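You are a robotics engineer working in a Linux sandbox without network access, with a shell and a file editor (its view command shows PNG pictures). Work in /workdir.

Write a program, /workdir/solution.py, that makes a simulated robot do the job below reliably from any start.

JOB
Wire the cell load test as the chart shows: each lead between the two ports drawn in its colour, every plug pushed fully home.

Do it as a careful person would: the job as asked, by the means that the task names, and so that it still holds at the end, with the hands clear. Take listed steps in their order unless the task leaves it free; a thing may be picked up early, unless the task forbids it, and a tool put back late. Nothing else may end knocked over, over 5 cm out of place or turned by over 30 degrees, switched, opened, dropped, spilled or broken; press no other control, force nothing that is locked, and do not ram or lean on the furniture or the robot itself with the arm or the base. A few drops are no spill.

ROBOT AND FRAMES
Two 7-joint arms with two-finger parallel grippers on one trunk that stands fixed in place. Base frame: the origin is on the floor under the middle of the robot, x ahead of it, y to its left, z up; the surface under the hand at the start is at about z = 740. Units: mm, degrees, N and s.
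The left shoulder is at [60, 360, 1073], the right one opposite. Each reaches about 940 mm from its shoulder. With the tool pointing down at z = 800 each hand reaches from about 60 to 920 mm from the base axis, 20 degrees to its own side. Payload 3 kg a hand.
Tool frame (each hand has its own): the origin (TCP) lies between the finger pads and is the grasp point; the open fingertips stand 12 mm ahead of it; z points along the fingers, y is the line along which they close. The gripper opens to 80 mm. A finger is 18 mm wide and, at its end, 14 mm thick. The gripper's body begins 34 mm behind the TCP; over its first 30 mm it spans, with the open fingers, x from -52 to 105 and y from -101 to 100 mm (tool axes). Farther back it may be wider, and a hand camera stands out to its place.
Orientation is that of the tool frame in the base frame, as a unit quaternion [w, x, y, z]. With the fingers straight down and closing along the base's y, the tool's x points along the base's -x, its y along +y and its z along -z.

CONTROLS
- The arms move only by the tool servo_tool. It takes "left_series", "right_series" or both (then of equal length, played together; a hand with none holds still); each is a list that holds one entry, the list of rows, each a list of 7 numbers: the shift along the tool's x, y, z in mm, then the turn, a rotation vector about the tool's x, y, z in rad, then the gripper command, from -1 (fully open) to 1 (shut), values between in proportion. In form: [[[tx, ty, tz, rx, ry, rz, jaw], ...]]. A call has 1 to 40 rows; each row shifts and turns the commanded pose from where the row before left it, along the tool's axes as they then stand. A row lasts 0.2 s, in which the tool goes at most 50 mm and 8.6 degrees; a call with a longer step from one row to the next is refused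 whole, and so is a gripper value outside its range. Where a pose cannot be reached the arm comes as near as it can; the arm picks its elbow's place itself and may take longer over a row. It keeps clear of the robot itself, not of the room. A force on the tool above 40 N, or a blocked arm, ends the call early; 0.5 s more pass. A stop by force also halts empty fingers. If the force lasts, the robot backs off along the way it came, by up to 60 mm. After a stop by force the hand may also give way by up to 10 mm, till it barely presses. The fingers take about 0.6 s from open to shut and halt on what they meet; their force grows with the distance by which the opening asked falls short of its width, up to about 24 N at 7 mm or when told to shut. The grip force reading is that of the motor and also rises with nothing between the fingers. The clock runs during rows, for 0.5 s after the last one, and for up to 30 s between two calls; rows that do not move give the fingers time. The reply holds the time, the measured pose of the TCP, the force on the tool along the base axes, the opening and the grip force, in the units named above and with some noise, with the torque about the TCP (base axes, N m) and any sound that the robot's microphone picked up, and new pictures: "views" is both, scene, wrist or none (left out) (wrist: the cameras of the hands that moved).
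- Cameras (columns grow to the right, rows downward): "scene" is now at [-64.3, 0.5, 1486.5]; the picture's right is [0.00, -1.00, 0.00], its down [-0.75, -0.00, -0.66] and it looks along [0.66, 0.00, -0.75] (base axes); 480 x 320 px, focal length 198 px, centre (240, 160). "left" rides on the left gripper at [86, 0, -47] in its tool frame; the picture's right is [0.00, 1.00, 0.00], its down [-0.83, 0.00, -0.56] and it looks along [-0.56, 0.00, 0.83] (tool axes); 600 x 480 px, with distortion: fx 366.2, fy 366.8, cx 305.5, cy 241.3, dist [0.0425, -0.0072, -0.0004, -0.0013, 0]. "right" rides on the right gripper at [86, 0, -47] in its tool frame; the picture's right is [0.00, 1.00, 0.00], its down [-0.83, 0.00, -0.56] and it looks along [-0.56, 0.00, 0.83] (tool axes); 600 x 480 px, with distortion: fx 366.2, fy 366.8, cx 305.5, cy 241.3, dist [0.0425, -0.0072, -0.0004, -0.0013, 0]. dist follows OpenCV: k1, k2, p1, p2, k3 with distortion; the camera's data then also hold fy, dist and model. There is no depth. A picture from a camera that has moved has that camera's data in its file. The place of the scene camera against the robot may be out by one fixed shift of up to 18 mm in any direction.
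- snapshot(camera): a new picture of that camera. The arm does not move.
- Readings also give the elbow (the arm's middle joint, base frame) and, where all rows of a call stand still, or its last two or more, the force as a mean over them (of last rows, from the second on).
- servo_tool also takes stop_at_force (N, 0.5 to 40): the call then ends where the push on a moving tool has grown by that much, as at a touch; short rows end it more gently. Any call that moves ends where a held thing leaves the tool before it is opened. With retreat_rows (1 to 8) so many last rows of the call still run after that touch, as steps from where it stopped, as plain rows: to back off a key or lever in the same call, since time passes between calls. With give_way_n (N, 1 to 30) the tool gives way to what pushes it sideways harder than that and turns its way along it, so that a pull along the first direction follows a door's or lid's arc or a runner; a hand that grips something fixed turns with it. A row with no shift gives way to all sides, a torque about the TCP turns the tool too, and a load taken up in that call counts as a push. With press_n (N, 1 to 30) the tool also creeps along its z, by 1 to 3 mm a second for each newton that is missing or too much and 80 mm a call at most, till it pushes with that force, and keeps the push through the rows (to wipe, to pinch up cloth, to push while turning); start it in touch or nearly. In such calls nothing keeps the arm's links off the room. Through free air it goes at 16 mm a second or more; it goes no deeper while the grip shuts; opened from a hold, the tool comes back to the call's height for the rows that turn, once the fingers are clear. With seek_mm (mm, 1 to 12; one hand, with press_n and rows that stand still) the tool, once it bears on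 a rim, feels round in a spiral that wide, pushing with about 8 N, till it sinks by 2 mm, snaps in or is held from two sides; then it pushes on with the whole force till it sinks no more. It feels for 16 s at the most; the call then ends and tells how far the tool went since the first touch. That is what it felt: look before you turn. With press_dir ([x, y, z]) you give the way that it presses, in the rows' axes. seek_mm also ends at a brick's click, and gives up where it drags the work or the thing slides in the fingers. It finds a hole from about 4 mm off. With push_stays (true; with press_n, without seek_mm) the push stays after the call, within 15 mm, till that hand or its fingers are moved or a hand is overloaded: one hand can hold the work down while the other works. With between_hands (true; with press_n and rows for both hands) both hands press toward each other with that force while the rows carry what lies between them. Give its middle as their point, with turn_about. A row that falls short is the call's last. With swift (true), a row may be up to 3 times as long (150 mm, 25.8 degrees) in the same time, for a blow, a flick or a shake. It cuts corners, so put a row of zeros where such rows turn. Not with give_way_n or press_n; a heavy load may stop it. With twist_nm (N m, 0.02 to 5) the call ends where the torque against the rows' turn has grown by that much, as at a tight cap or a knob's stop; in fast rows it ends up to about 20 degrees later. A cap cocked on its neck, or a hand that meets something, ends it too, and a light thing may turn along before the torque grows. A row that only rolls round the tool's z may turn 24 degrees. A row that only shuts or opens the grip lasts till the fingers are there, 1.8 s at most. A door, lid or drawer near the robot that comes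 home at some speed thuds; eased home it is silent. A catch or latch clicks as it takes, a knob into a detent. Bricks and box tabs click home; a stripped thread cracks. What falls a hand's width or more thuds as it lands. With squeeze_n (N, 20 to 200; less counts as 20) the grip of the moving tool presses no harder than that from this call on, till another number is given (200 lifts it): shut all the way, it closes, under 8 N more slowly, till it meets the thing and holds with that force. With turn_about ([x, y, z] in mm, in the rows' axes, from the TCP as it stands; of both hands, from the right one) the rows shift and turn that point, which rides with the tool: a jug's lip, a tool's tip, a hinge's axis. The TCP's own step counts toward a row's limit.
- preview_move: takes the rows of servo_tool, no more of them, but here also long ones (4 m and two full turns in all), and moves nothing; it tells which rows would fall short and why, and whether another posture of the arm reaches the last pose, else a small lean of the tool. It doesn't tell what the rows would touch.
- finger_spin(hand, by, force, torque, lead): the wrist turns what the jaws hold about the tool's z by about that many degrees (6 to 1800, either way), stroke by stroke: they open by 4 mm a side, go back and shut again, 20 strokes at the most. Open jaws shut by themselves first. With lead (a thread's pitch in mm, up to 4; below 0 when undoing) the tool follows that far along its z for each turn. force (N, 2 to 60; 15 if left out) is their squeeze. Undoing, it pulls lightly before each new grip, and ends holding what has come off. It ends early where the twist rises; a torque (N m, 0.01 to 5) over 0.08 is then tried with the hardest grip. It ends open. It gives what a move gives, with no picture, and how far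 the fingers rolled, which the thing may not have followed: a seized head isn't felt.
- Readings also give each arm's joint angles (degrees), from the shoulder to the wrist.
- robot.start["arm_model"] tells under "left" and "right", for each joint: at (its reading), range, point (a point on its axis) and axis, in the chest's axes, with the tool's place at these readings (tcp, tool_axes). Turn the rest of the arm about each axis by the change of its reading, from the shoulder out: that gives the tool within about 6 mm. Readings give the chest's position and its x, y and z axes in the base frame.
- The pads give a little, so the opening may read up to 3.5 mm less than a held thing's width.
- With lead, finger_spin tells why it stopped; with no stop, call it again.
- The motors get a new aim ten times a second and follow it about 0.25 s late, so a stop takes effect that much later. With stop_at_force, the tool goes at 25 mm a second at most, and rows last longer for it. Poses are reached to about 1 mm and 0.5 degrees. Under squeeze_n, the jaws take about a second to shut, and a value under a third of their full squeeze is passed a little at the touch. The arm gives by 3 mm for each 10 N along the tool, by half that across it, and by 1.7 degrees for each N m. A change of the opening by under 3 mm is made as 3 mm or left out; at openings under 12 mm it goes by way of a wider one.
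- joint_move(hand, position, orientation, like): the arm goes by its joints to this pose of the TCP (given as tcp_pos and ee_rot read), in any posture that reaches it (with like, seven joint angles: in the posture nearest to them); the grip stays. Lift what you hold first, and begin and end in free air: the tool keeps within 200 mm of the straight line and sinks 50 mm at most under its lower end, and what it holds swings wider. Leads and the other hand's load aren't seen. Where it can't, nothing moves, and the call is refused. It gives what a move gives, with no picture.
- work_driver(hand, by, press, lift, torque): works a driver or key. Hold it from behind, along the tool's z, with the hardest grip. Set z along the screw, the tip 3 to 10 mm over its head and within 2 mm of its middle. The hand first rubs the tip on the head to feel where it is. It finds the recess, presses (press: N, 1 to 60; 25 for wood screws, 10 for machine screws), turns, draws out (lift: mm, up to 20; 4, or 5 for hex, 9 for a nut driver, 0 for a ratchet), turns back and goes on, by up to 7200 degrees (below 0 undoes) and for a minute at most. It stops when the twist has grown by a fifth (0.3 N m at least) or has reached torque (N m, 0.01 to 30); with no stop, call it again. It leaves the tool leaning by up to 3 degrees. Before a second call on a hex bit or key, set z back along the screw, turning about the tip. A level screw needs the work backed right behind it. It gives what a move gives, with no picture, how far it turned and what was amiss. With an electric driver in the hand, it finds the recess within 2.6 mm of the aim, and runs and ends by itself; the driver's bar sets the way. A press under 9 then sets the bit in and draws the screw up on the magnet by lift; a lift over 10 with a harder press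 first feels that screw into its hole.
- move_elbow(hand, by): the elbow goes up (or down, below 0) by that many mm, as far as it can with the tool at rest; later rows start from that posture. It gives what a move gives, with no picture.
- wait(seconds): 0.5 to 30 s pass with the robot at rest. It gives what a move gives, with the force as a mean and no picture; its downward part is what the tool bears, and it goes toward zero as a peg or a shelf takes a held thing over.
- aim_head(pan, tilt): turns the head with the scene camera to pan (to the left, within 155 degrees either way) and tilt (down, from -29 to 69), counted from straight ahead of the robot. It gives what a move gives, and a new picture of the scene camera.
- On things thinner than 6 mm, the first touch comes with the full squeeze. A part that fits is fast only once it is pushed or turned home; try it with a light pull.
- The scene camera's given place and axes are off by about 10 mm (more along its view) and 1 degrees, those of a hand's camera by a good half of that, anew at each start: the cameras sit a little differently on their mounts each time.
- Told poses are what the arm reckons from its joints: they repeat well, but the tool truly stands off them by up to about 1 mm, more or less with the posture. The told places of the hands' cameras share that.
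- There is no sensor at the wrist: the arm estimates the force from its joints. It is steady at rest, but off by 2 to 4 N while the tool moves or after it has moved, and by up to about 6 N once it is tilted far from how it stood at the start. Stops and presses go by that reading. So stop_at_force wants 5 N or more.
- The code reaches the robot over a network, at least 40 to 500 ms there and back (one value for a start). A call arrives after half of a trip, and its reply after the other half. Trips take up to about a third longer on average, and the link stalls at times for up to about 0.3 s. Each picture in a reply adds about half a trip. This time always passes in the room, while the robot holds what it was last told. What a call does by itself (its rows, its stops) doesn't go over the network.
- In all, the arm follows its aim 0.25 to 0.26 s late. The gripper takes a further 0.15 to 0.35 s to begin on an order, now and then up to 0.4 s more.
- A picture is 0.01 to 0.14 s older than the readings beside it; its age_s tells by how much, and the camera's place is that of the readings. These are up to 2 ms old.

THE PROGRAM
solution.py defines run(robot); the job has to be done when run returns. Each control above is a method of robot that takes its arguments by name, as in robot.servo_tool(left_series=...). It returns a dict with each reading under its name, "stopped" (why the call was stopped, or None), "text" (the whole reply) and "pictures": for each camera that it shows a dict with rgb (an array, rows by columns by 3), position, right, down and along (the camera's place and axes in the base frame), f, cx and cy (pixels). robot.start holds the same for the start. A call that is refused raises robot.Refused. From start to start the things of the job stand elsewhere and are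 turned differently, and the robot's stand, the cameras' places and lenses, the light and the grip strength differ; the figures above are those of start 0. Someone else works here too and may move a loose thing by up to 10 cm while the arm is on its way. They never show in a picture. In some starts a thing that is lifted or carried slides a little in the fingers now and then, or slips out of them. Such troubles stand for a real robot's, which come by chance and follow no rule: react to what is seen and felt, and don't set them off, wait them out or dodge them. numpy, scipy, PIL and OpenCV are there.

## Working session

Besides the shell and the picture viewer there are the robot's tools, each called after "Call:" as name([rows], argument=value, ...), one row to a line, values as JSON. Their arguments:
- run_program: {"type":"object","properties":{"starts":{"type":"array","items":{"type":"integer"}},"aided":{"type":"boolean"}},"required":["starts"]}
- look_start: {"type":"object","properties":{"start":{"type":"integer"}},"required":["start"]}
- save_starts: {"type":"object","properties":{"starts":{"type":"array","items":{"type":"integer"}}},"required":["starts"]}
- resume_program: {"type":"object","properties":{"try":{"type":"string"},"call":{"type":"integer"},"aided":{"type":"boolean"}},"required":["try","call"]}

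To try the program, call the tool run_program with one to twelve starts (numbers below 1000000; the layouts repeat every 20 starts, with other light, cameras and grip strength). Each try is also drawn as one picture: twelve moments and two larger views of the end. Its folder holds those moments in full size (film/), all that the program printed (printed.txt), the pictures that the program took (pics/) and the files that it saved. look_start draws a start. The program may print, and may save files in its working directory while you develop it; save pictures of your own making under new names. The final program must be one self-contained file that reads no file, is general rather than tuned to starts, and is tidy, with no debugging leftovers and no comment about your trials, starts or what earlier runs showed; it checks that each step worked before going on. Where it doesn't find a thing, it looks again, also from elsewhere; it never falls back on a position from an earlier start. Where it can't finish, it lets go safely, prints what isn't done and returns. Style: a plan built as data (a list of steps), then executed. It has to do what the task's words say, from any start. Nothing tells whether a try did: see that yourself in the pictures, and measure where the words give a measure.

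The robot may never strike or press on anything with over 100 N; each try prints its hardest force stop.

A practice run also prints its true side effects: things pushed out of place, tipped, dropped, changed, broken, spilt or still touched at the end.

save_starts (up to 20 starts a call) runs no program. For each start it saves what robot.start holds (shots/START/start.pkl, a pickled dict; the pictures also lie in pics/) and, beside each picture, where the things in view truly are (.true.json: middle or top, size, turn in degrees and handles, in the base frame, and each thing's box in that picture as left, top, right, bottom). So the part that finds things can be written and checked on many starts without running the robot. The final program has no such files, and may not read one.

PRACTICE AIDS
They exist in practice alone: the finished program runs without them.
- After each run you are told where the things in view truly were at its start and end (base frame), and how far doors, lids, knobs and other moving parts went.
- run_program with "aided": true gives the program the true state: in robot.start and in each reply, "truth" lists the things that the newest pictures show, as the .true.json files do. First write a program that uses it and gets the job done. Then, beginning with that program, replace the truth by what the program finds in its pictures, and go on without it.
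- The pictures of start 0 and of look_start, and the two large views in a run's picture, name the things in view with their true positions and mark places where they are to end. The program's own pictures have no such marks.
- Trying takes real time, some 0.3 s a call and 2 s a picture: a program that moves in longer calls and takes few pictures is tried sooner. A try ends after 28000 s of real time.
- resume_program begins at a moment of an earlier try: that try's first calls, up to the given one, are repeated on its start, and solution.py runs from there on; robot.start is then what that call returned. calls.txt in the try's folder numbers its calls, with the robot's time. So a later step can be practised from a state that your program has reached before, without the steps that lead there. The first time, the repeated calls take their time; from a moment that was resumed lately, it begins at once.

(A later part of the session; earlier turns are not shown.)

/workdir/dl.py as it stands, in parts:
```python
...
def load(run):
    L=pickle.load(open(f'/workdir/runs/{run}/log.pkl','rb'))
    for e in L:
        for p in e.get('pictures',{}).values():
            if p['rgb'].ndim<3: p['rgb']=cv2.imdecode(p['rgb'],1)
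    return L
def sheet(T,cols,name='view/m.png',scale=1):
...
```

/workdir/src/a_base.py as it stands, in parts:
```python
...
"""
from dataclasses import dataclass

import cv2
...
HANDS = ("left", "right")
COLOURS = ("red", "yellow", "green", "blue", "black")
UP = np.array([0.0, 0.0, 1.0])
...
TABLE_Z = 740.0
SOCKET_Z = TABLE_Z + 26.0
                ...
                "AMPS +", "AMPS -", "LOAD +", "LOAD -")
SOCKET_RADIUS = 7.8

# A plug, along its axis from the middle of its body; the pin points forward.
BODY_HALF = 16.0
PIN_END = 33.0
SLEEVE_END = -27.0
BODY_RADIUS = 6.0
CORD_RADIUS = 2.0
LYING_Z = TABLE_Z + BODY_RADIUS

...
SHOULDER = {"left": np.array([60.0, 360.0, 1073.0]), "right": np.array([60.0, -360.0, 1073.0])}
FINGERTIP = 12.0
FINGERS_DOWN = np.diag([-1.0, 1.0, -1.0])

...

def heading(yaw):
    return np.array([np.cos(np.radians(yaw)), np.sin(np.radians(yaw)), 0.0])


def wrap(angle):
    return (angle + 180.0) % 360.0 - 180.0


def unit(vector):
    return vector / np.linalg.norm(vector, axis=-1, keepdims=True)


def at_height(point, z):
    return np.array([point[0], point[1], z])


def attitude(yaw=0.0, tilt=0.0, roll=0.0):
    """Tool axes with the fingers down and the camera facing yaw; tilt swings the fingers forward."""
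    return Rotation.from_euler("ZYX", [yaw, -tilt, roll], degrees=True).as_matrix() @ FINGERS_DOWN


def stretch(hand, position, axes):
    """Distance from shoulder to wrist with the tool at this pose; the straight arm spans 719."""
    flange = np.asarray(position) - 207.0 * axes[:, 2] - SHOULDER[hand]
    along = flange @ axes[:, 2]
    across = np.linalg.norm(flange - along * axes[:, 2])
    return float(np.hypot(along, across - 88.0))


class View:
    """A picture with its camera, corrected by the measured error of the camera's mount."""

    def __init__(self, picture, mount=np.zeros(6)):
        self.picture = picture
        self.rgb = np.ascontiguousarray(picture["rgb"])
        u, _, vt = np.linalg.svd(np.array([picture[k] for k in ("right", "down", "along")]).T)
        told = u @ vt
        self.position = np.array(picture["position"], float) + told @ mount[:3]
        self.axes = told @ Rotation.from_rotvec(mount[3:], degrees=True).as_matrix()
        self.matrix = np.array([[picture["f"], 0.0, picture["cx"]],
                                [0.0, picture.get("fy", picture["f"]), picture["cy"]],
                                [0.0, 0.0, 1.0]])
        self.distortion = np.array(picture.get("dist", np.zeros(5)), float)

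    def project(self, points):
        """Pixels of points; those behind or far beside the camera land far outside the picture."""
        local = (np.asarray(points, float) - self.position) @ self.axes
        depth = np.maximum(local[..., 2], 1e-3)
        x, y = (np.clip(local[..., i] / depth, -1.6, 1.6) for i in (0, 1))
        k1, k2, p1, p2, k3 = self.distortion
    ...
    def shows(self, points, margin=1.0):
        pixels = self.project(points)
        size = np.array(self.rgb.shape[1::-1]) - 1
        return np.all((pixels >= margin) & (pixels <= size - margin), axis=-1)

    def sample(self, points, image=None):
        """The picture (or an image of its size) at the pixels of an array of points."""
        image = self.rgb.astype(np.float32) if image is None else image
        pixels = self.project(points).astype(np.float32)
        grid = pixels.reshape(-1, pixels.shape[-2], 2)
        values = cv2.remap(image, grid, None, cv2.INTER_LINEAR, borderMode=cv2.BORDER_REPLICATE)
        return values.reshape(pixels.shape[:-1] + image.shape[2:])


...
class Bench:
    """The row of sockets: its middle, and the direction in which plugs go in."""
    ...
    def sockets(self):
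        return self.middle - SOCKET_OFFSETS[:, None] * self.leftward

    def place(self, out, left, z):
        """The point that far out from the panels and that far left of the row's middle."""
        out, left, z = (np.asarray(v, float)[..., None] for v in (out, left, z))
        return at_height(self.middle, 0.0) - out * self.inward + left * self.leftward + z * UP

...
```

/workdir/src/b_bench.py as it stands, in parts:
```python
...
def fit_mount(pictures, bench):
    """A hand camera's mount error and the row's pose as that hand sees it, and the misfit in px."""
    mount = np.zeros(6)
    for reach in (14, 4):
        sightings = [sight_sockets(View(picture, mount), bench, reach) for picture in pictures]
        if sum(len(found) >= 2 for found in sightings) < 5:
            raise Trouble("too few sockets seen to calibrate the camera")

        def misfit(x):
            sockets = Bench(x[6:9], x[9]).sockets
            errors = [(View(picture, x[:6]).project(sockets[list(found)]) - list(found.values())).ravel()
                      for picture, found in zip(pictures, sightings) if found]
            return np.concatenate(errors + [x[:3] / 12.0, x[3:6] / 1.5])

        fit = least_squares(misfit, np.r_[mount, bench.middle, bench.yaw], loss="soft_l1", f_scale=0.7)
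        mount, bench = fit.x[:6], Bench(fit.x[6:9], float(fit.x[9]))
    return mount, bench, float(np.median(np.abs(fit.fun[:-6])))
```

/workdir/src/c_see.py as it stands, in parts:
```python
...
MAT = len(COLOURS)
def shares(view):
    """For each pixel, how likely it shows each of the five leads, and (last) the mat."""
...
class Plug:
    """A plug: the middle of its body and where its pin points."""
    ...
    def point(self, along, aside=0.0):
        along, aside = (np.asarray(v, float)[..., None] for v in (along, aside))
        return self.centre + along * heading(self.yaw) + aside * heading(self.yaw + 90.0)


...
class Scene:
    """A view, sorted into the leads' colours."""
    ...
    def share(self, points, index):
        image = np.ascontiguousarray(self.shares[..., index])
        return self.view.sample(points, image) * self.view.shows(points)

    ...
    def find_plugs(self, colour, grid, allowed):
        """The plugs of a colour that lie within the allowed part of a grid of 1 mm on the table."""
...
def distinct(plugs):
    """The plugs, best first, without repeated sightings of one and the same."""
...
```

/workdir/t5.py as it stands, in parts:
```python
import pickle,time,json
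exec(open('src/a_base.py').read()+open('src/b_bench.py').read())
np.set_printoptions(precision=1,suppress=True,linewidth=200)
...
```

```bash
cd /workdir && cat src/c_see.py src/e_rig.py dev_tail.py dl.py mont.py x1.py x2.py t7.py
```

```text
# ---------------------------------------------------------------- reading the chart

# How much of the paper's red, green and blue each ink takes away.
INKS = unit(np.array([[0.15, 1.0, 1.0], [0.02, 0.12, 1.0], [1.0, 0.25, 0.75], [1.0, 0.6, 0.02], [1.0, 1.0, 1.0]]))


def read_chart(view):
    """The colour drawn at each port from left to right, or None.

    A line across the paper just under the drawn instruments cuts one stroke for each port.
    """
    upright = view.rgb[::-1, ::-1] if view.axes[2, 1] > 0 else view.rgb
    colour = cv2.GaussianBlur(log_colour(upright), (1, 5), 1.2)
    paper = cv2.morphologyEx(colour, cv2.MORPH_CLOSE, np.ones((1, 15), np.uint8))
    light = paper.min(2)
    white = (light > np.percentile(light, 95) - 0.45) & (paper.max(2) - light < 0.25)
    ink = (paper - colour) * white[..., None]
    columns = np.arange(ink.shape[1])
    votes = {}
    for slope in np.arange(-0.1, 0.101, 0.02):
        for row in range(32, ink.shape[0] - 32):
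            line = ink[np.rint(row + slope * (columns - columns.mean())).astype(int), columns]
            ends = np.flatnonzero(np.diff(np.r_[0, line.max(1) > 0.45, 0])).reshape(-1, 2)
            if len(ends) == len(SOCKET_NAMES):
                names = tuple(COLOURS[np.argmax(INKS @ line[a:b].sum(0))] for a, b in ends)
                if all(names.count(name) == 2 for name in COLOURS):
                    votes[names] = votes.get(names, 0) + 1
    if votes and max(votes.values()) >= max(8, 0.8 * sum(votes.values())):
        return max(votes, key=votes.get)
    return None


# ---------------------------------------------------------------- seeing the leads

# Colours against the mat's, as logarithms of red/green, blue/green and green, with their spreads.
# The five leads come first, then the mat, then the other things around.
TINTS = np.array([[1.28, 0.14, -0.66], [0.51, -1.05, 0.30], [-0.45, -0.35, 0.00], [-0.13, 0.76, -0.26],
                  [0.35, 0.18, -0.95], [0.00, 0.00, -0.10], [0.42, 0.18, 0.15], [0.66, -0.10, 0.20],
                  [0.85, -0.15, -1.20], [1.00, -0.75, 0.00]], np.float32)
SPREADS = np.array([[0.26, 0.16, 0.35], [0.14, 0.30, 0.35], [0.17, 0.11, 0.40], [0.15, 0.20, 0.35],
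                    [0.12, 0.10, 0.30], [0.10, 0.08, 0.35], [0.12, 0.10, 0.35], [0.10, 0.10, 0.40],
                    [0.16, 0.14, 0.45], [0.15, 0.25, 0.40]], np.float32)
MAT = len(COLOURS)


def shares(view):
    """For each pixel, how likely it shows each of the five leads, and (last) the mat."""
    colour = log_colour(cv2.GaussianBlur(view.rgb.astype(np.float32), (0, 0), 0.7))
    tint = np.stack([colour[..., 0] - colour[..., 1], colour[..., 2] - colour[..., 1], colour[..., 1]], -1)
    coarse = tint[::4, ::4].reshape(-1, 3)
    greenish = (np.abs(coarse[:, 0] + 0.5) < 0.25) & (np.abs(coarse[:, 1] + 0.15) < 0.13)
    tint -= np.median(coarse[greenish] if greenish.sum() > 50 else coarse, axis=0)
    misfit = np.stack([(((tint - mean) / spread) ** 2).sum(-1) for mean, spread in zip(TINTS, SPREADS)], -1)
    likely = np.exp(-0.35 * (misfit - misfit.min(-1, keepdims=True)))
    likely /= likely.sum(-1, keepdims=True)
    return np.ascontiguousarray(likely[..., :MAT + 1])


@dataclass
class Plug:
    """A plug: the middle of its body and where its pin points."""
    colour: str
    centre: np.ndarray
    yaw: float
    score: float = 0.0

    def point(self, along, aside=0.0):
        along, aside = (np.asarray(v, float)[..., None] for v in (along, aside))
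        return self.centre + along * heading(self.yaw) + aside * heading(self.yaw + 90.0)


def plug_pattern():
    """Spots round a plug's middle (along, aside) and what the lead's colour there counts for."""
    parts = [(np.arange(-13, 13.1, 2), (-4, -2, 0, 2, 4), 1.0),
             (np.arange(-25, -17, 2), (-1.5, 0, 1.5), 0.15),
             (np.arange(-35, -26, 2), (-1, 0, 1), 0.1),
             (np.arange(-13, 13.1, 2), (-10.5, -8.5, 8.5, 10.5), -0.8),
             (np.arange(21, 27.1, 2), (-5, -3.5, 3.5, 5), -0.3),
             (np.arange(-28, -21, 2), (-7, -5.5, 5.5, 7), -0.2),
             (np.arange(37, 46, 2), (-3, 0, 3), -0.15)]
    spots = [(a, s, weight / (len(along) * len(aside))) for along, aside, weight in parts
             for a in along for s in aside]
    return np.array(spots).T


PLUG_PATTERN = plug_pattern()


class Scene:
    """A view, sorted into the leads' colours."""

    def __init__(self, view):
        self.view = view
        self.shares = shares(view)

    def share(self, points, index):
        image = np.ascontiguousarray(self.shares[..., index])
        return self.view.sample(points, image) * self.view.shows(points)

    def leads(self, points):
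        return np.stack([self.share(points, index) for index in range(len(COLOURS))], -1)

    def plug_image(self, colour):
        """The lead's share, and the same with half credit where another lead may cover it."""
        own = self.shares[..., COLOURS.index(colour)]
        return np.dstack([own, own + 0.5 * (self.shares[..., :MAT].sum(-1) - own)])

    def match(self, plug, shifts, turns, image):
        """The best fitting pose among the plug's, shifted and turned by these amounts."""
        along, aside, weight = PLUG_PATTERN
        centres = plug.point(*(g.ravel() for g in np.meshgrid(shifts, shifts)))
        best = None
        for turn in turns:
            spots = Plug(plug.colour, centres[:, None], plug.yaw + turn).point(along, aside)
            seen = self.view.sample(spots, image)
            scores = np.where(weight > 0, seen[..., 1], seen[..., 0]) @ weight / 1.25
            scores *= self.view.shows(spots).mean(1) > 0.85
            index = int(scores.argmax())
            if best is None or scores[index] > best.score:
                best = Plug(plug.colour, centres[index], wrap(plug.yaw + turn), float(scores[index]))
        return best

    def refine(self, plug):
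        """Centres the pose on the edges of the body, as far as they are free."""
        own = COLOURS.index(plug.colour)
        along, across = np.arange(-13.0, 13.1, 1.0), np.arange(-10.0, 10.01, 0.25)
        for _ in range(3):
            cuts = self.leads(plug.point(along[:, None], across[None, :]))
            width = cuts[..., own].sum(1) * 0.25
            middle = cuts[..., own] @ across * 0.25 / np.maximum(width, 1e-3)
            good = np.abs(width - np.clip(np.median(width), 11.0, 14.0)) < 1.2
            if good.sum() < 8 or np.ptp(along[good]) < 14:
                break
            slope, offset = np.polyfit(along[good], middle[good], 1)
            steps = np.arange(-24.0, 24.01, 0.25)
            flanks = self.share(plug.point(steps[:, None], offset + slope * steps[:, None] + [-4.6, 4.6]), own).mean(1)
            shift = flanks @ steps / flanks.sum() if abs(flanks.sum() * 0.25 - 2 * BODY_HALF - 2) < 4.5 else 0.0
            plug = Plug(plug.colour, plug.point(shift, offset), wrap(plug.yaw + np.degrees(np.arctan(slope))), plug.score)
        return plug

    def find_plugs(self, colour, grid, allowed):
        """The plugs of a colour that lie within the allowed part of a grid of 1 mm on the table."""
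        own = self.share(grid, COLOURS.index(colour)) * allowed
        body = cv2.getStructuringElement(cv2.MORPH_ELLIPSE, (9, 9)).astype(np.float32)
        thick = cv2.filter2D(own, -1, body / body.sum())
        thick = np.where(thick > 0.62, cv2.GaussianBlur(own, (0, 0), 7.0), 0.0)
        thick[cv2.blur(own, (41, 41)) > 0.6] = 0.0
        image = self.plug_image(colour)
        plugs = []
        for _ in range(14):
            peak = np.unravel_index(thick.argmax(), thick.shape)
            if thick[peak] < 0.2:
                break
            cv2.circle(thick, peak[::-1], 12, 0.0, -1)
            plug = self.match(Plug(colour, grid[peak], 0.0), np.arange(-9, 9.1, 3), np.arange(0, 360, 12), image)
            plug = self.match(plug, np.arange(-3, 3.1, 1), np.arange(-9, 9.1, 3), image)
            if plug.score > 0.5:
                plugs.append(self.refine(plug))
        return distinct(plugs)


def distinct(plugs):
    """The plugs, best first, without repeated sightings of one and the same."""
    kept = []
    for plug in sorted(plugs, key=lambda p: -p.score):
        axis = plug.point(np.array([-10.0, 0.0, 10.0]))
        if all(other.colour != plug.colour
               or np.linalg.norm(other.point(np.arange(-24.0, 17.0, 4.0))[:, None] - axis, axis=-1).min() > 8.0
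               for other in kept):
            kept.append(plug)
    return kept


# ---------------------------------------------------------------- moving the robot

class Rig:
    """The robot, driven by poses in the base frame."""

    def __init__(self, robot):
        self.robot = robot
        self.reply = robot.start
        self.jaw = {hand: -1.0 for hand in HANDS}
        self.mount = {hand: np.zeros(6) for hand in HANDS}

    def call(self, control, **arguments):
        self.reply = getattr(self.robot, control)(**arguments)
        return self.reply

    def pose(self, hand):
        w, x, y, z = self.reply[f"{hand}_ee_rot"]
        return np.array(self.reply[f"{hand}_tcp_pos"], float), Rotation.from_quat([x, y, z, w]).as_matrix()

    def opening(self, hand):
        return self.reply[f"{hand}_grip_width"]

    def miss(self, hand, position):
        return float(np.linalg.norm(self.pose(hand)[0] - position))

    def set_opening(self, hand, width):
        """The opening that the next rows ask for; 0 is a full squeeze."""
        self.jaw[hand] = float(np.clip(1.0 - width / 40.0, -1.0, 1.0))

    def still(self, hand, count):
        return [[0.0] * 6 + [self.jaw[hand]]] * count

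    def rows(self, hand, poses, step):
        position, axes = self.pose(hand)
        rows = []
        for goal, goal_axes in poses:
            turn = Rotation.from_matrix(axes.T @ goal_axes).as_rotvec()
            count = int(np.ceil(max(1.0, np.linalg.norm(goal - position) / step,
                                    np.degrees(np.linalg.norm(turn)) / min(8.0, 2.0 + step / 4))))
            for _ in range(count):
                shift = axes.T @ (goal - position) / count
                rows.append([*map(float, shift), *map(float, turn / count), self.jaw[hand]])
                axes = axes @ Rotation.from_rotvec(turn / count).as_matrix()
            position = goal
        return rows

    def play(self, series, **options):
        """Plays rows for one or both hands; False if the robot stopped on the way."""
        length = max(len(rows) for rows in series.values())
        padded = {hand: rows + self.still(hand, length - len(rows)) for hand, rows in series.items()}
        for first in range(0, length, 40):
            part = {f"{hand}_series": [rows[first:first + 40]] for hand, rows in padded.items()}
            if self.call("servo_tool", **part, **options)["stopped"]:
                return False
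        return True

    def move(self, hand, *poses, step=45.0, rest=0, **options):
        return self.play({hand: self.rows(hand, poses, step) + self.still(hand, rest)}, **options)

    def move_both(self, paths, rest=0):
        series = {hand: self.rows(hand, path, 45.0) for hand, path in paths.items()}
        return self.play({hand: rows + self.still(hand, rest) for hand, rows in series.items()})

    def grip(self, hand, width):
        self.set_opening(hand, width)
        self.play({hand: self.still(hand, 4)})
        return self.opening(hand)

    def look(self, hand):
        reply = self.robot.snapshot(camera=hand)
        return View(reply["pictures"][hand], self.mount[hand])


def camera_pose(target, distance, yaw, tilt):
    """The tool pose that puts a point in the middle of the hand's picture at this distance."""
    axes = attitude(yaw, tilt)
    camera = np.array([86.0, 0.0, -47.0])
    along = np.array([-0.56, 0.0, 0.83])
    return target - axes @ (camera + distance * along), axes

import pickle, os
np.set_printoptions(precision=1,suppress=True,linewidth=200)
class Spy:
    """records every reply"""
    def __init__(s,robot): s._r=robot; s.log=[]; s.start=robot.start; s.Refused=robot.Refused; s.tag=''; s.truth=robot.start.get('truth')
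    def __getattr__(s,n):
        f=getattr(s._r,n)
        def g(**k):
            r=f(**k); e={a:b for a,b in r.items() if a!='text'}; e['tag']=s.tag; e['ctl']=n; s.log.append(e)
            if r.get('truth'): s.truth=r['truth']
            return r
        return g
    def save(s):
        for e in s.log:
            if 'pictures' in e: e['pictures']={h:{**p,'rgb':cv2.imencode('.png',p['rgb'])[1]} for h,p in e['pictures'].items()}
        pickle.dump(s.log,open('log.pkl','wb'))
import pickle,cv2,glob,numpy as np
exec(''.join(open(f).read() for f in sorted(glob.glob('/workdir/src/*.py'))))
np.set_printoptions(precision=1,suppress=True,linewidth=200)
def load(run):
    L=pickle.load(open(f'/workdir/runs/{run}/log.pkl','rb'))
    for e in L:
        for p in e.get('pictures',{}).values():
            if p['rgb'].ndim<3: p['rgb']=cv2.imdecode(p['rgb'],1)
    return L
def sheet(T,cols,name='view/m.png',scale=1):
    T=[np.clip(t,0,255).astype(np.uint8) for t in T]
    h=max(t.shape[0] for t in T); w=max(t.shape[1] for t in T)
    T=[np.pad(t,((0,h-t.shape[0]+2),(0,w-t.shape[1]+2),(0,0))) for t in T]
    while len(T)%cols: T.append(T[0]*0)
    im=np.vstack([np.hstack(T[i:i+cols]) for i in range(0,len(T),cols)])
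    if scale!=1: im=cv2.resize(im,None,fx=scale,fy=scale,interpolation=cv2.INTER_AREA if scale<1 else cv2.INTER_CUBIC)
    cv2.imwrite('/workdir/'+name,im[...,::-1]); print(im.shape)
import sys,cv2,numpy as np
def mont(files,out,cols=3,scale=1.0,flip=True):
    ims=[]
    for f in files:
        im=cv2.imread(f)
        if flip and 'scene' not in f: im=im[::-1,::-1].copy()
        im=cv2.resize(im,(int(600*scale),int(480*scale)),interpolation=cv2.INTER_AREA if scale<1 else cv2.INTER_CUBIC)
        cv2.putText(im,f.split('/')[-1][:-4],(5,18),0,0.6,(0,0,255),2)
        ims.append(im)
    while len(ims)%cols: ims.append(np.zeros_like(ims[0]))
    cv2.imwrite(out,np.vstack([np.hstack(ims[i:i+cols]) for i in range(0,len(ims),cols)]))
if __name__=='__main__':
    mont(sys.argv[3:],'view/m.png',int(sys.argv[1]),float(sys.argv[2]))
def run(robot):
    robot=Spy(robot); rig=Rig(robot)
    rig.move_both({'left':[(np.array([500,130,1060.]),attitude())],'right':[(np.array([500,-200,1060.]),attitude())]},rest=1)
    bench,sc=max((find_bench(rig.look(h)) for h in HANDS),key=lambda t:t[1])
    park={h:(bench.place(330,s*330,1050),attitude()) for h,s in (('left',1),('right',-1))}
    B={}
    for h,s in (('left',1),('right',-1)):
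        o='right' if h=='left' else 'left'
        rig.move(o,park[o]); pics=[]; robot.tag='cal'
        for left,dist,yaw,tilt in [(170,230,0,30),(120,190,-35,12),(60,170,0,0),(120,190,35,12),(40,220,0,30),(170,160,0,5),(100,190,-20,30),(100,190,20,0)]:
            p=camera_pose(bench.place(0,s*left,SOCKET_Z),dist,bench.yaw+yaw,tilt)
            rig.move(h,p,rest=1); pics.append(rig.look(h).picture)
            if rig.miss(h,p[0])>3: print('miss',h,left,rig.miss(h,p[0]))
        rig.mount[h],B[h],e=fit_mount(pics,bench); print(h,rig.mount[h].round(2).tolist(),B[h],round(e,2))
        if h=='left':
            robot.tag='chart'
            rig.move(h,camera_pose(bench.place(-190,0,900),400,bench.yaw,35),rest=1); rig.look(h)
            rig.move(h,park[h])
    bench=B['left']
    robot.tag='survey'
    rig.move_both({h:[camera_pose(bench.place(140,s*150,TABLE_Z),350,bench.yaw,-20)] for h,s in (('left',1),('right',-1))},rest=1)
    T={}
    for h in HANDS:
        rig.look(h)
        for t in robot.truth:
            if 'test plug' in t['name']: T[tuple(t['centre'])]=t
    rig.move_both({h:[park[h]] for h in HANDS})
    cur=None
    for t in sorted(T.values(),key=lambda t:-t['centre'][1]):
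        yaw=wrap(t['yaw']+90); g=np.array(t['centre'])-8.5*heading(yaw)
        h='left' if g[1]>0 else 'right'
        if cur and cur!=h: rig.move(cur,park[cur])
        cur=h; rig.set_opening(h,50); robot.tag=('close',t)
        rig.move(h,camera_pose(g,140,yaw,0),rest=1); rig.look(h)
    robot.log.append(dict(tag='meta',mount=rig.mount,bench={h:(b.middle,b.yaw) for h,b in B.items()}))
    robot.save()
def run(robot):
    robot=Spy(robot); rig=Rig(robot); A=np.array; h='left'
    out=[]
    def F(): return rig.reply.get(h+'_mean force',rig.reply[h+'_contact_force'])
    def plug(): rig.look(h); return [(t['centre'],t['yaw']+90,t['tilt']) for t in robot.truth if t['name']=='red test plug' and t['centre'][2]>750]
    rig.move('right',(A([420,-430,1050.]),attitude()))
    rig.set_opening(h,20)
    for x,y,yaw,tilt in [(700,170,90,0),(680,170,90,0),(650,170,90,0),(700,70,90,0),(680,70,90,0),(700,220,90,0),(700,-80,90,0),(680,-80,90,0),(700,-80,45,0),(710,-80,0,0)]:
        rig.move(h,(A([x,y,830.]),attitude(yaw,tilt)))
        ok=rig.move(h,(A([x,y,751.]),attitude(yaw,tilt)),step=5,stop_at_force=8,rest=0)
        print('down',x,y,yaw,ok,rig.pose(h)[0]); rig.move(h,(A([x,y,830.]),attitude(yaw,tilt)))
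    g=A([648,81,746.])-8.5*heading(4)
    rig.set_opening(h,22); rig.move(h,(at_height(g,815),attitude(4))); rig.move(h,(at_height(g,755.5),attitude(4)),step=15,rest=1)
    z0=rig.pose(h)[0][2]; print('grip',rig.grip(h,0),z0)
    rig.move(h,(at_height(g,790),attitude(4)),step=15)
    for dy,dz in [(0,0),(0,-1),(1.2,0),(0,1.5),(0,-2.2),(2.5,0),(-2.5,2.5),(0,-4.5)]:
        p=A([686,50+dy,z0+20+dz]); rig.move(h,(p,attitude()),step=15); rig.move(h,(p,attitude()),rest=1); t0=rig.reply['time_s']
        a=rig.pose(h)[0]-A([725,50,z0+20]); b=plug()
        ok=rig.move(h,(p+[24,0,0],attitude()),step=4,stop_at_force=12); c=rig.pose(h)[0]-A([725,50,z0+20])
        r=rig.call('servo_tool',left_series=[rig.still(h,4)],press_n=24,press_dir=[-1,0,0],seek_mm=5)
        print(a,b,ok,c,'|',(r['stopped'] or '')[30:60],r.get('heard'),rig.pose(h)[0]-A([725,50,z0+20]),F(),plug(),round(r['time_s']-t0))
        if (dy,dz)==(0,0):
            for i in range(8):
                rig.call('servo_tool',left_series=[[[1.2,0,0,0,0,0,1]]+rig.still(h,2)]); print('   pull',rig.pose(h)[0][0],F(),rig.reply.get('heard'))
        q=rig.pose(h)[0]; rig.move(h,(A([686,q[1],q[2]]),attitude()),step=5); print('   out',rig.reply['stopped'],rig.reply.get('heard'),plug(),rig.pose(h)[0])
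    robot.save()
from dl import *
import time
PAL=np.array([[255,0,0],[255,255,0],[0,255,0],[0,80,255],[0,0,0],[150,170,160]],np.float32)
def paint(sh): return sh@PAL+(1-sh.sum(-1))[...,None]*255
T=[];E=[]
for s in [10,11,12,15,17,18]:
    L=load(f'007_start{s}'); M=L[-1]['mount']; bench=Bench(*L[-1]['bench']['left'])
    for e in L:
        if not e.get('pictures'): continue
        h=list(e['pictures'])[0]; v=View(e['pictures'][h],M[h])
        if e['tag']=='chart': t=time.time(); print(read_chart(v),round(time.time()-t,2))
        if e['tag']=='survey':
            t=time.time(); sc=Scene(v)
            O,A=np.meshgrid(np.arange(0,400.),np.arange(420,-420,-1.),indexing='ij'); grid=bench.place(O,A,LYING_Z)
            ps=[p for c in COLOURS for p in sc.find_plugs(c,grid,O>4)]
            o=[]
            for p in ps:
                tr=[(np.array(x['centre'])-8.5*heading(x['yaw']+90),x['yaw']+90) for x in e['truth'] if x['name']==p.colour+' test plug']
                tr.sort(key=lambda x:np.linalg.norm(x[0]-p.centre))
                if tr and np.linalg.norm(tr[0][0]-p.centre)<10: E.append([*(p.centre-tr[0][0])[:2],wrap(p.yaw-tr[0][1]),p.score,0]); o.append(f'{p.colour[:3]} {p.score:.2f}')
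                else: o.append(f'FALSE {p.colour} {p.centre[:2]} {p.score:.2f}')
            print(s,h,*o,round(time.time()-t,1))
            if s in (10,11,18): T.append(paint(sc.shares)[::-1,::-1])
        if isinstance(e['tag'],tuple):
            x=e['tag'][1]; tr=np.array(x['centre'])-8.5*heading(x['yaw']+90); sc=Scene(v); c=x['name'].split()[0]
            p=sc.refine(sc.match(Plug(c,tr+[2,-2,0],x['yaw']+95),np.arange(-6,6.1,1),np.arange(-15,15.1,3),sc.plug_image(c)))
            E.append([*(p.centre-tr)[:2],wrap(p.yaw-x['yaw']-90),p.score,1])
E=np.array(E)
for k in (0,1): F=E[E[:,4]==k]; print(F.mean(0).round(2).tolist(),F.std(0).round(2).tolist(),F.min(0).round(2).tolist(),F.max(0).round(2).tolist())
sheet(T[0::2]+T[1::2],3,scale=.85)
```

View /workdir/start0/pics/000_scene.png

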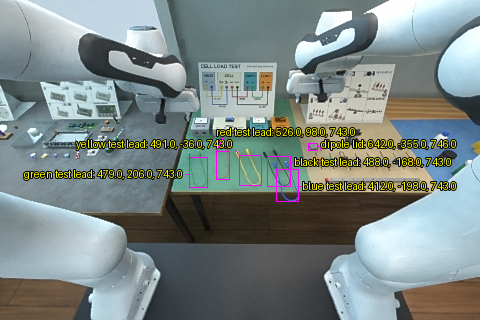

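```bash
cd /workdir && ls runs runs/007_start10 runs/007_start10/pics | head -80 && cat > t8.py <<'E'
from dl import *
T=[]
for s in [10,11,12,15,17,18]:
    L=load(f'007_start{s}'); M=L[-1]['mount']; bench=Bench(*L[-1]['bench']['left'])
    O,A=np.meshgrid(np.arange(-40,400.)[::1],np.arange(380,-380,-1.),indexing='ij'); grid=bench.place(O,A,TABLE_Z+3)
    im=np.zeros(grid.shape,np.float32)
    for e in L:
        if e['tag']=='survey' and e.get('pictures'):
            h=list(e['pictures'])[0]; v=View(e['pictures'][h],M[h])
            m=v.shows(grid)&((A>0) if h=='left' else (A<=0))
            im[m]=v.sample(grid)[m]
    T.append(im)
sheet(T,2)
E
python3 t8.py
```

```text
runs:
002_start1
003_start0
004_start0
005_start0
005_start1
005_start2
005_start3
005_start4
005_start5
005_start6
005_start7
005_start8
005_start9
006_start0
007_start10
007_start11
007_start12
007_start15
007_start17
007_start18
008_start0

runs/007_start10:
calls.txt
film
film.png
log.pkl
pics
printed.txt
solution.py

runs/007_start10/pics:
000_left.json
000_left.png
000_right.json
000_right.png
000_scene.json
000_scene.png
002_left.json
002_left.png
003_right.json
003_right.png
007_left.json
007_left.png
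009_left.json
009_left.png
011_left.json
011_left.png
014_left.json
014_left.png
016_left.json
016_left.png
018_left.json
018_left.png
021_left.json
021_left.png
023_left.json
023_left.png
026_left.json
026_left.png
031_right.json
031_right.png
033_right.json
033_right.png
035_right.json
035_right.png
038_right.json
038_right.png
040_right.json
040_right.png
042_right.json
042_right.png
045_right.json
045_right.png
047_right.json
047_right.png
050_left.json
050_left.png
051_right.json
(1326, 1524, 3)
```

View /workdir/view/m.png

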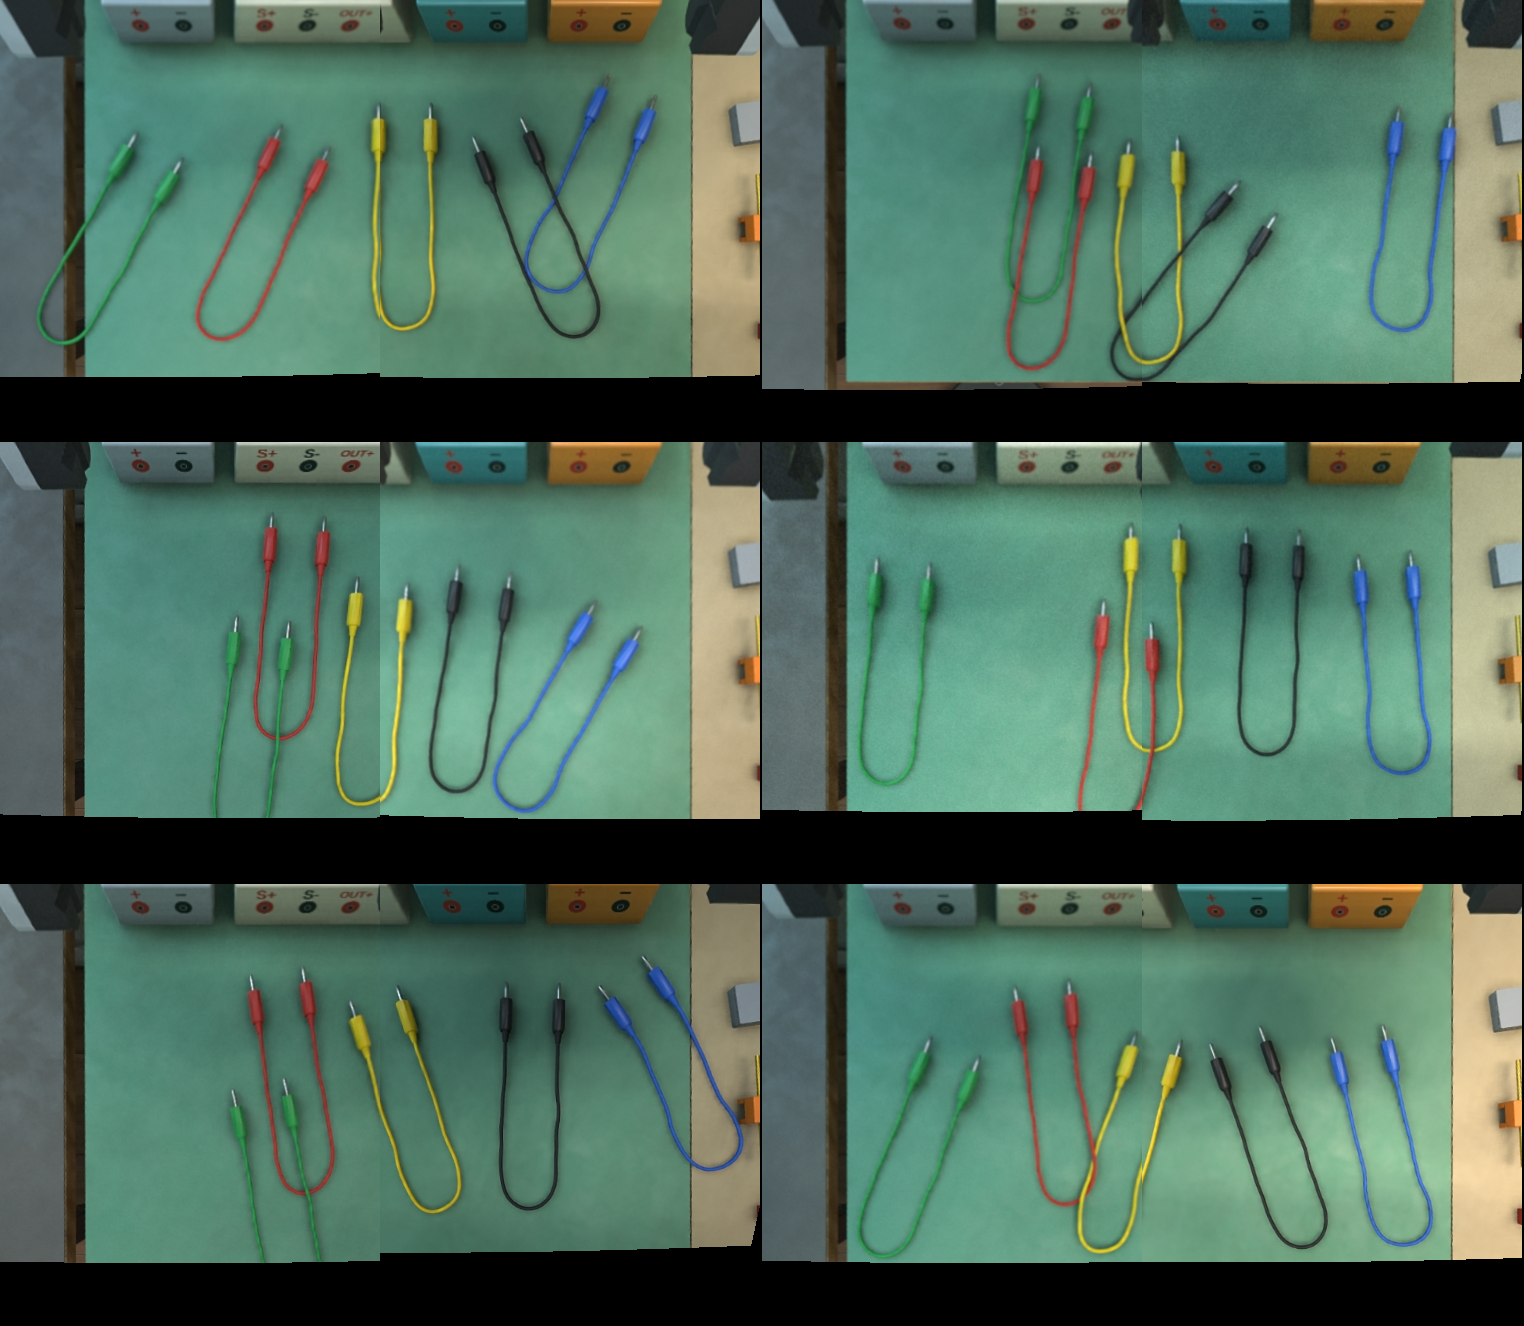

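```bash
cd /workdir && python3 - <<'E'
import re
a=open('src/a_base.py').read()
a=a.replace("from dataclasses import dataclass\n","from dataclasses import dataclass, replace\nfrom itertools import permutations, product\n")
a=a.replace('''SOCKET_RADIUS = 7.8
''','''SOCKET_RADIUS = 7.8
PANELS_HALF = 275.0
INSTRUMENT_TOP = TABLE_Z + 59.0
MAT_LEFT, MAT_RIGHT, MAT_FRONT = 315.0, -305.0, 340.0
''')
a=a.replace('''CORD_RADIUS = 2.0
''','''CORD_LENGTH = 340.0
''')
a=a.replace('''FINGERTIP = 12.0
''','''YAW_RANGE = {"left": (-180.0, 95.0), "right": (-110.0, 180.0)}
LONGEST_STRETCH = 700.0
''')
a=a.replace('''def heading(yaw):
    return np.array([np.cos(np.radians(yaw)), np.sin(np.radians(yaw)), 0.0])
''','''def heading(yaw):
    yaw = np.radians(yaw)
    return np.stack([np.cos(yaw), np.sin(yaw), np.zeros_like(yaw)], -1)


def bearing(vector):
    return np.degrees(np.arctan2(vector[..., 1], vector[..., 0]))


def length(vector):
    return np.linalg.norm(vector, axis=-1)
''')
a=a.replace('''    across = np.linalg.norm(flange - along * axes[:, 2])
    return float(np.hypot(along, across - 88.0))
''','''    across = length(flange - along[..., None] * axes[:, 2])
    return np.hypot(along, across - 88.0)
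''')
a=a.replace('''        self.distortion = np.array(picture.get("dist", np.zeros(5)), float)
''','''        self.distortion = np.array(picture.get("dist", np.zeros(5)), float)
        self.hidden = np.zeros(self.rgb.shape[:2], np.uint8)

    def hide(self, corners):
        """Marks the part of the picture that a body with these corners covers."""
        cv2.fillConvexPoly(self.hidden, cv2.convexHull(np.rint(self.project(corners)).astype(np.int32)), 1)
''')
a=a.replace('''        grid = pixels.reshape(-1, pixels.shape[-2], 2)
        values = cv2.remap(image, grid, None, cv2.INTER_LINEAR, borderMode=cv2.BORDER_REPLICATE)
        return values.reshape(pixels.shape[:-1] + image.shape[2:])
''','''        return look_up(image, pixels)
''').replace("pixels = self.project(points).astype(np.float32)\n        return look_up(image, pixels)","return look_up(image, self.project(points))")
a=a.replace('''class View:''','''def look_up(image, pixels):
    """The image's values at an array of (column, row) places."""
    flat = np.asarray(pixels, np.float32).reshape(-1, 2)
    grid = np.resize(flat, (len(flat) // 256 + 1, 256, 2))
    values = cv2.remap(image, grid, None, cv2.INTER_LINEAR, borderMode=cv2.BORDER_REPLICATE)
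    return values.reshape((-1,) + image.shape[2:])[:len(flat)].reshape(np.shape(pixels)[:-1] + image.shape[2:])


class View:''')
a+='''
    def off_mat(self, points):
        """How far points lie outside the mat."""
        out, left = self.out(points), self.left(points)
        return np.maximum.reduce([0.0 * out, -out, out - MAT_FRONT, left - MAT_LEFT, MAT_RIGHT - left])
'''
open('src/a_base.py','w').write(a)
b=open('src/b_bench.py').read()
b=b.replace("errors + [x[:3] / 12.0, x[3:6] / 1.5])","errors + [x[:3] / 12.0, x[3:6] / 1.5, [(x[8] - SOCKET_Z) / 0.7]])").replace("fit.fun[:-6]","fit.fun[:-7]")
open('src/b_bench.py','w').write(b)
c=open('src/c_see.py').read()
c=c.replace("    return np.ascontiguousarray(likely[..., :MAT + 1])","    return likely[..., :MAT] * (view.hidden == 0)[..., None]").replace("each of the five leads, and (last) the mat.","each of the five leads.")
c=c.replace("@dataclass\nclass Plug","@dataclass(eq=False)\nclass Plug")
c=c.replace("self.shares[..., :MAT].sum(-1)","self.shares.sum(-1)")
open('src/c_see.py','w').write(c)
E
cat > src/d_table.py <<'E'


# ---------------------------------------------------------------- the state of the bench

def seated_plug(bench, socket, colour=""):
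    return Plug(colour, bench.sockets[socket] - SEATED_OUT * bench.inward, bench.yaw)


def cord_curve(one, other):
    """The line that a cord is likely to take between two plugs (or arrays of such)."""
    start, end = (plug.point(SLEEVE_END)[..., None, :] for plug in (one, other))
    leaves, arrives = (-heading(plug.yaw)[..., None, :] for plug in (one, other))
    t = np.linspace(0.0, 1.0, 21)[:, None]
    handle = np.array(200.0)
    for _ in range(6):
        curve = ((1 - t) ** 3 * start + 3 * t * (1 - t) ** 2 * (start + handle * leaves)
                 + 3 * t ** 2 * (1 - t) * (end + handle * arrives) + t ** 3 * end)
        handle = handle * (CORD_LENGTH / length(np.diff(curve, axis=-2)).sum(-1)[..., None, None]) ** 1.5
    return curve


def trace_cord(seen, plug):
    """The cord as far as it can be followed from a plug: a pose every 5 mm, facing back to the plug."""
    own = COLOURS.index(plug.colour)
    turns = np.arange(-24.0, 24.1, 3.0)
    trail = [Plug(plug.colour, at_height(plug.point(SLEEVE_END), TABLE_Z + 2.0), plug.yaw)]
    while len(trail) < CORD_LENGTH / 5.0:
        tries = Plug(plug.colour, trail[-1].centre, trail[-1].yaw + turns[:, None])
        leads = seen.leads(tries.point(np.arange(-18.0, -2.0, 2.0))).mean(1)
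        score = 0.7 * leads[:, own] + 0.3 * leads.sum(1) - 0.002 * np.abs(turns)
        if score.max() < 0.3:
            break
        weight = np.maximum(score - 0.8 * score.max(), 0.0)
        yaw = wrap(trail[-1].yaw + weight @ turns / weight.sum())
        trail.append(Plug(plug.colour, trail[-1].centre - 5.0 * heading(yaw), yaw))
    return trail


class Table:
    """What a survey shows: which sockets hold their plug, where the loose plugs lie, and all cords."""

    def __init__(self, scenes, bench, wiring, plugged, setbacks):
        self.bench, self.wiring, self.setbacks = bench, wiring, setbacks
        self.grid = bench.place(*np.meshgrid(np.arange(0.0, 380.0), np.arange(-420.0, 420.0), indexing="ij"), LYING_Z)
        distances = np.array([length(self.grid - scene.view.position)
                              + 1e3 * ~scene.view.shows(self.grid)
                              + 1e3 * scene.view.sample(self.grid, scene.view.hidden) for scene in scenes])
        in_front = bench.out(self.grid) > 4.0
        self.map = in_front[..., None] * sum(scene.leads(self.grid - 2.0 * UP) * (distances.argmin(0) == index)[..., None]
                                             for index, scene in enumerate(scenes))
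        self.seated = {socket: seated_plug(bench, socket, wiring[socket]) for socket in plugged
                       if self.holds_plug(scenes, socket)}
        self.loose = {}
        for colour in COLOURS:
            found = [replace(plug, score=self.trust(plug))
                     for scene, distance in zip(scenes, distances)
                     for plug in scene.find_plugs(colour, self.grid, in_front & (distance < distances.min(0) + 60.0))
                     if not self.is_seated(plug, scene.view)]
            self.loose[colour] = [plug for plug in distinct(found) if plug.score > 0.5][:len(self.free_sockets(colour))]

    def holds_plug(self, scenes, socket):
        body = seated_plug(self.bench, socket).point(np.arange(-12.0, 1.0, 2.0)[:, None], np.array([-3.5, 0.0, 3.5]))
        own = COLOURS.index(self.wiring[socket])
        return max(scene.share(body, own).mean() for scene in scenes) > 0.55

    def is_seated(self, plug, view):
        """Whether a sighting is that of a plug in a socket, taken for one on the mat."""
        ray = unit(plug.centre - view.position)
        raised = plug.centre + ray * (SOCKET_Z - LYING_Z) / ray[2]
        return any(length(other.point(np.arange(-30.0, 21.0, 5.0)) - raised).min() < 8.0
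                   for other in self.seated.values() if other.colour == plug.colour)

    def failures(self, plug):
        """How often a try at this plug has failed where it lies now."""
        return sum(other.colour == plug.colour and length(other.centre - plug.centre) < 10.0 for other in self.setbacks)

    def trust(self, plug):
        return plug.score - 0.04 * self.failures(plug) - 0.15 * min(1.0, self.bench.off_mat(plug.centre) / 15.0)

    def free_sockets(self, colour):
        return [socket for socket, drawn in enumerate(self.wiring) if drawn == colour and socket not in self.seated]

    def plugs(self):
        return [plug for plugs in self.loose.values() for plug in plugs] + list(self.seated.values())

    def partner(self, plug):
        return next((other for other in self.plugs() if other.colour == plug.colour and other is not plug), None)

    def at(self, image, points):
        """An image on the survey's grid, read at points."""
        return look_up(image, np.stack([self.bench.left(points) + 420.0, self.bench.out(points)], -1))

    def leads(self, points):
        return np.stack([self.at(np.ascontiguousarray(self.map[..., i]), points) for i in range(len(COLOURS))], -1)

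    def clearance(self, colours):
        """An image of the distance to the nearest lead of these colours."""
        taken = self.map[..., [COLOURS.index(colour) for colour in colours]].sum(-1) > 0.5
        taken = cv2.morphologyEx(taken.astype(np.uint8), cv2.MORPH_OPEN, np.ones((2, 2), np.uint8))
        return cv2.distanceTransform(1 - taken, cv2.DIST_L2, 3)

    def loop_clearance(self, colour):
        """An image of the distance to the part of the mat that a lead will cover once it is plugged in."""
        ends = [seated_plug(self.bench, socket) for socket, drawn in enumerate(self.wiring) if drawn == colour]
        outline = np.vstack([ends[0].point(BODY_HALF), cord_curve(*ends), ends[1].point(BODY_HALF)])
        corners = np.c_[self.bench.left(outline) + 420.0, self.bench.out(outline)]
        free = cv2.fillPoly(np.ones(self.grid.shape[:2], np.uint8), [np.rint(corners).astype(np.int32)], 0)
        return cv2.distanceTransform(free, cv2.DIST_L2, 3)


# ---------------------------------------------------------------- choosing a grasp

GRASP_Z = TABLE_Z + 15.7
CORD_GRASP_Z = TABLE_Z + 12.8
CARRY_Z = TABLE_Z + 80.0

# The outline of the gripper's underside, in tool axes.
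GRIPPER_RIM = np.array([(x, y, -34.0) for x in np.linspace(-52.0, 105.0, 9) for y in (-101.0, 101.0)])


@dataclass
class Grasp:
    """A hand's hold on a plug: where along it, and how the hand is turned and tilted."""
    hand: str
    along: float
    yaw: float
    tilt: float
    opening: float
    cost: float

    def pose(self, plug):
        """The tool's pose that has the held plug at this pose."""
        return plug.point(self.along) + (GRASP_Z - LYING_Z) * UP, attitude(wrap(plug.yaw), self.tilt)


def can_pose(bench, hand, position, yaw, tilt):
    """Whether the arm reaches the pose (or array of places) with the gripper clear of the instruments."""
    low, high = YAW_RANGE[hand]
    axes = attitude(yaw, tilt)
    rim = np.asarray(position)[..., None, :] + GRIPPER_RIM @ axes.T
    knocks = (bench.out(rim) < 2.0) & (np.abs(bench.left(rim)) < PANELS_HALF) & (rim[..., 2] < INSTRUMENT_TOP)
    return (low <= wrap(yaw) <= high) & (stretch(hand, position, axes) < LONGEST_STRETCH) & ~knocks.any(-1)


def clutter(seen, plug, others, jaws, opening):
    """How much of each lead is in the way of fingers that come down round a plug; 1 or more rules it out."""
    along, aside = np.meshgrid(np.arange(-12.0, 12.1), np.arange(-32.0, 32.1), indexing="ij")
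    points = at_level(jaws.point(along, aside), LYING_Z)
    leads = seen.leads(points)
    off_axis = np.abs((points - plug.centre) @ heading(plug.yaw + 90.0))
    leads[off_axis < 9.0, COLOURS.index(plug.colour)] = 0.0
    weight = np.select([off_axis < 4.0, np.abs(aside) < opening / 2 + 1.0, np.abs(aside) < opening / 2 + 15.0],
                       [1 / 25.0, 1 / 130.0, 1 / 700.0], 0.0)
    amounts = np.einsum("ij,ijk->k", weight, np.where(leads > 0.4, leads, 0.0))
    fingers = points[np.abs(aside) < opening / 2 + 15.0]
    for other in others:
        offset = fingers - other.centre
        ahead, beside = offset @ heading(other.yaw), offset @ heading(other.yaw + 90.0)
        amounts[COLOURS.index(other.colour)] += np.sum((np.abs(ahead - 2.0) < 22.0) & (np.abs(beside) < 6.5)) / 15.0
    return amounts


def at_level(points, z):
    return np.concatenate([points[..., :2], np.full(points.shape[:-1] + (1,), z)], -1)


def find_grasps(seen, table, plug, others):
    """The ways to take a lying plug by its body, each with what is in its way, cheapest first."""
    found = []
    for along, skew in product((-2.0, -6.0, 2.0), (0.0, -12.0, 12.0, -24.0, 24.0)):
        jaws = Plug(plug.colour, at_height(plug.point(along), GRASP_Z), wrap(plug.yaw + skew))
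        opening = 20.0 + 0.4 * abs(skew)
        amounts = clutter(seen, plug, others, jaws, opening)
        for hand, tilt in product(HANDS, (0.0, 6.0, 12.0)):
            if can_pose(table.bench, hand, jaws.centre, jaws.yaw, tilt):
                cost = amounts.sum() + abs(along + 2.0) / 40.0 + abs(skew) / 80.0 + tilt / 80.0
                found.append((Grasp(hand, along, jaws.yaw, tilt, opening, cost), amounts))
    return sorted(found, key=lambda entry: entry[0].cost)
E
sed -i 's/^SLEEVE_END = -27.0/SLEEVE_END = -27.0\nSEATED_OUT = 15.5/' src/a_base.py
cat > t9.py <<'E'
from dl import *
import time
W=('yellow','blue','yellow','blue','red','black','red','green','green','black')
T=[]
for s in [10,11,12,15,17,18]:
    L=load(f'007_start{s}'); M=L[-1]['mount']; bench=Bench(*L[-1]['bench']['left'])
    t=time.time()
    S=[Scene(View(p,M[h])) for e in L if e['tag']=='survey' and e.get('pictures') for h,p in e['pictures'].items()]
    t1=time.time(); tb=Table(S,bench,W,[],[]); t2=time.time()
    PAL=np.array([[255,0,0],[255,255,0],[0,255,0],[0,80,255],[0,0,0]],np.float32)
    im=(tb.map@PAL+(1-tb.map.sum(-1))[...,None]*200).astype(np.uint8).copy()
    px=lambda p:tuple(int(round(v)) for v in (bench.left(p)+420,bench.out(p)))
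    o=[]
    for p in tb.plugs():
        cv2.line(im,px(p.point(-16)),px(p.point(33)),(255,0,255),1)
        g=find_grasps(tb,tb,p,[q for q in tb.plugs() if q is not p])
        o.append(f'{p.colour[:3]} {p.score:.2f} '+(f'{g[0][0].cost:.2f}/{g[0][0].tilt:.0f}' if g else '-'))
    t3=time.time()
    for c in COLOURS:
        for q in trace_cord(tb,tb.loose[c][0]): cv2.circle(im,px(q.centre),1,(255,255,255),-1)
        im[np.abs(tb.loop_clearance(c)-1)<0.8]=PAL[COLOURS.index(c)]*.6
    print(s,o,round(t1-t,1),round(t2-t1,1),round(t3-t2,1),round(time.time()-t3,1)); T.append(im[:,::-1])
sheet(T,2,scale=.85)
E
python3 t9.py
```

```text
10 ['red 0.96 0.01/0', 'red 0.95 0.00/0', 'yel 0.99 0.00/0', 'yel 0.96 0.09/0', 'gre 0.99 0.00/0', 'gre 0.97 0.00/0', 'blu 0.99 0.00/0', 'blu 0.99 0.25/12', 'bla 0.94 0.00/0', 'bla 0.94 0.00/0'] 0.2 3.4 0.2 0.2
11 ['red 0.96 0.40/0', 'red 0.95 0.27/0', 'yel 0.99 0.00/0', 'yel 0.95 0.10/0', 'gre 0.99 0.07/6', 'gre 0.99 0.00/0', 'blu 0.97 0.03/0', 'blu 0.96 0.00/0', 'bla 0.85 0.00/0', 'bla 0.80 0.00/0'] 0.2 3.7 0.2 0.2
12 ['red 0.97 0.01/0', 'red 0.96 0.04/0', 'yel 0.98 0.02/0', 'yel 0.97 0.00/0', 'gre 1.00 0.00/0', 'gre 1.00 0.03/0', 'blu 0.99 0.00/0', 'blu 0.99 0.00/0', 'bla 0.90 0.00/0', 'bla 0.90 0.00/0'] 0.2 3.1 0.2 0.2
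15 ['red 0.96 0.11/0', 'red 0.95 0.04/0', 'yel 0.99 0.02/0', 'yel 0.96 0.30/0', 'gre 0.99 0.00/0', 'gre 0.98 0.00/0', 'blu 0.98 0.00/0', 'blu 0.96 0.00/0', 'bla 0.93 0.00/0', 'bla 0.92 0.00/0'] 0.2 3.4 0.2 0.2
17 ['red 0.97 0.03/0', 'red 0.96 0.02/0', 'yel 0.99 0.01/0', 'yel 0.99 0.01/0', 'gre 1.00 0.00/0', 'gre 1.00 0.09/0', 'blu 0.94 0.00/0', 'blu 0.87 0.02/0', 'bla 0.92 0.00/0', 'bla 0.92 0.00/0'] 0.2 3.5 0.2 0.2
18 ['red 0.94 0.02/0', 'red 0.94 0.08/0', 'yel 0.99 0.01/0', 'yel 0.98 0.00/0', 'gre 0.99 0.00/0', 'gre 0.99 0.00/0', 'blu 0.99 0.00/0', 'blu 0.98 0.00/0', 'bla 0.93 0.00/0', 'bla 0.92 0.00/0'] 0.2 3.1 0.2 0.2
(974, 1431, 3)
```

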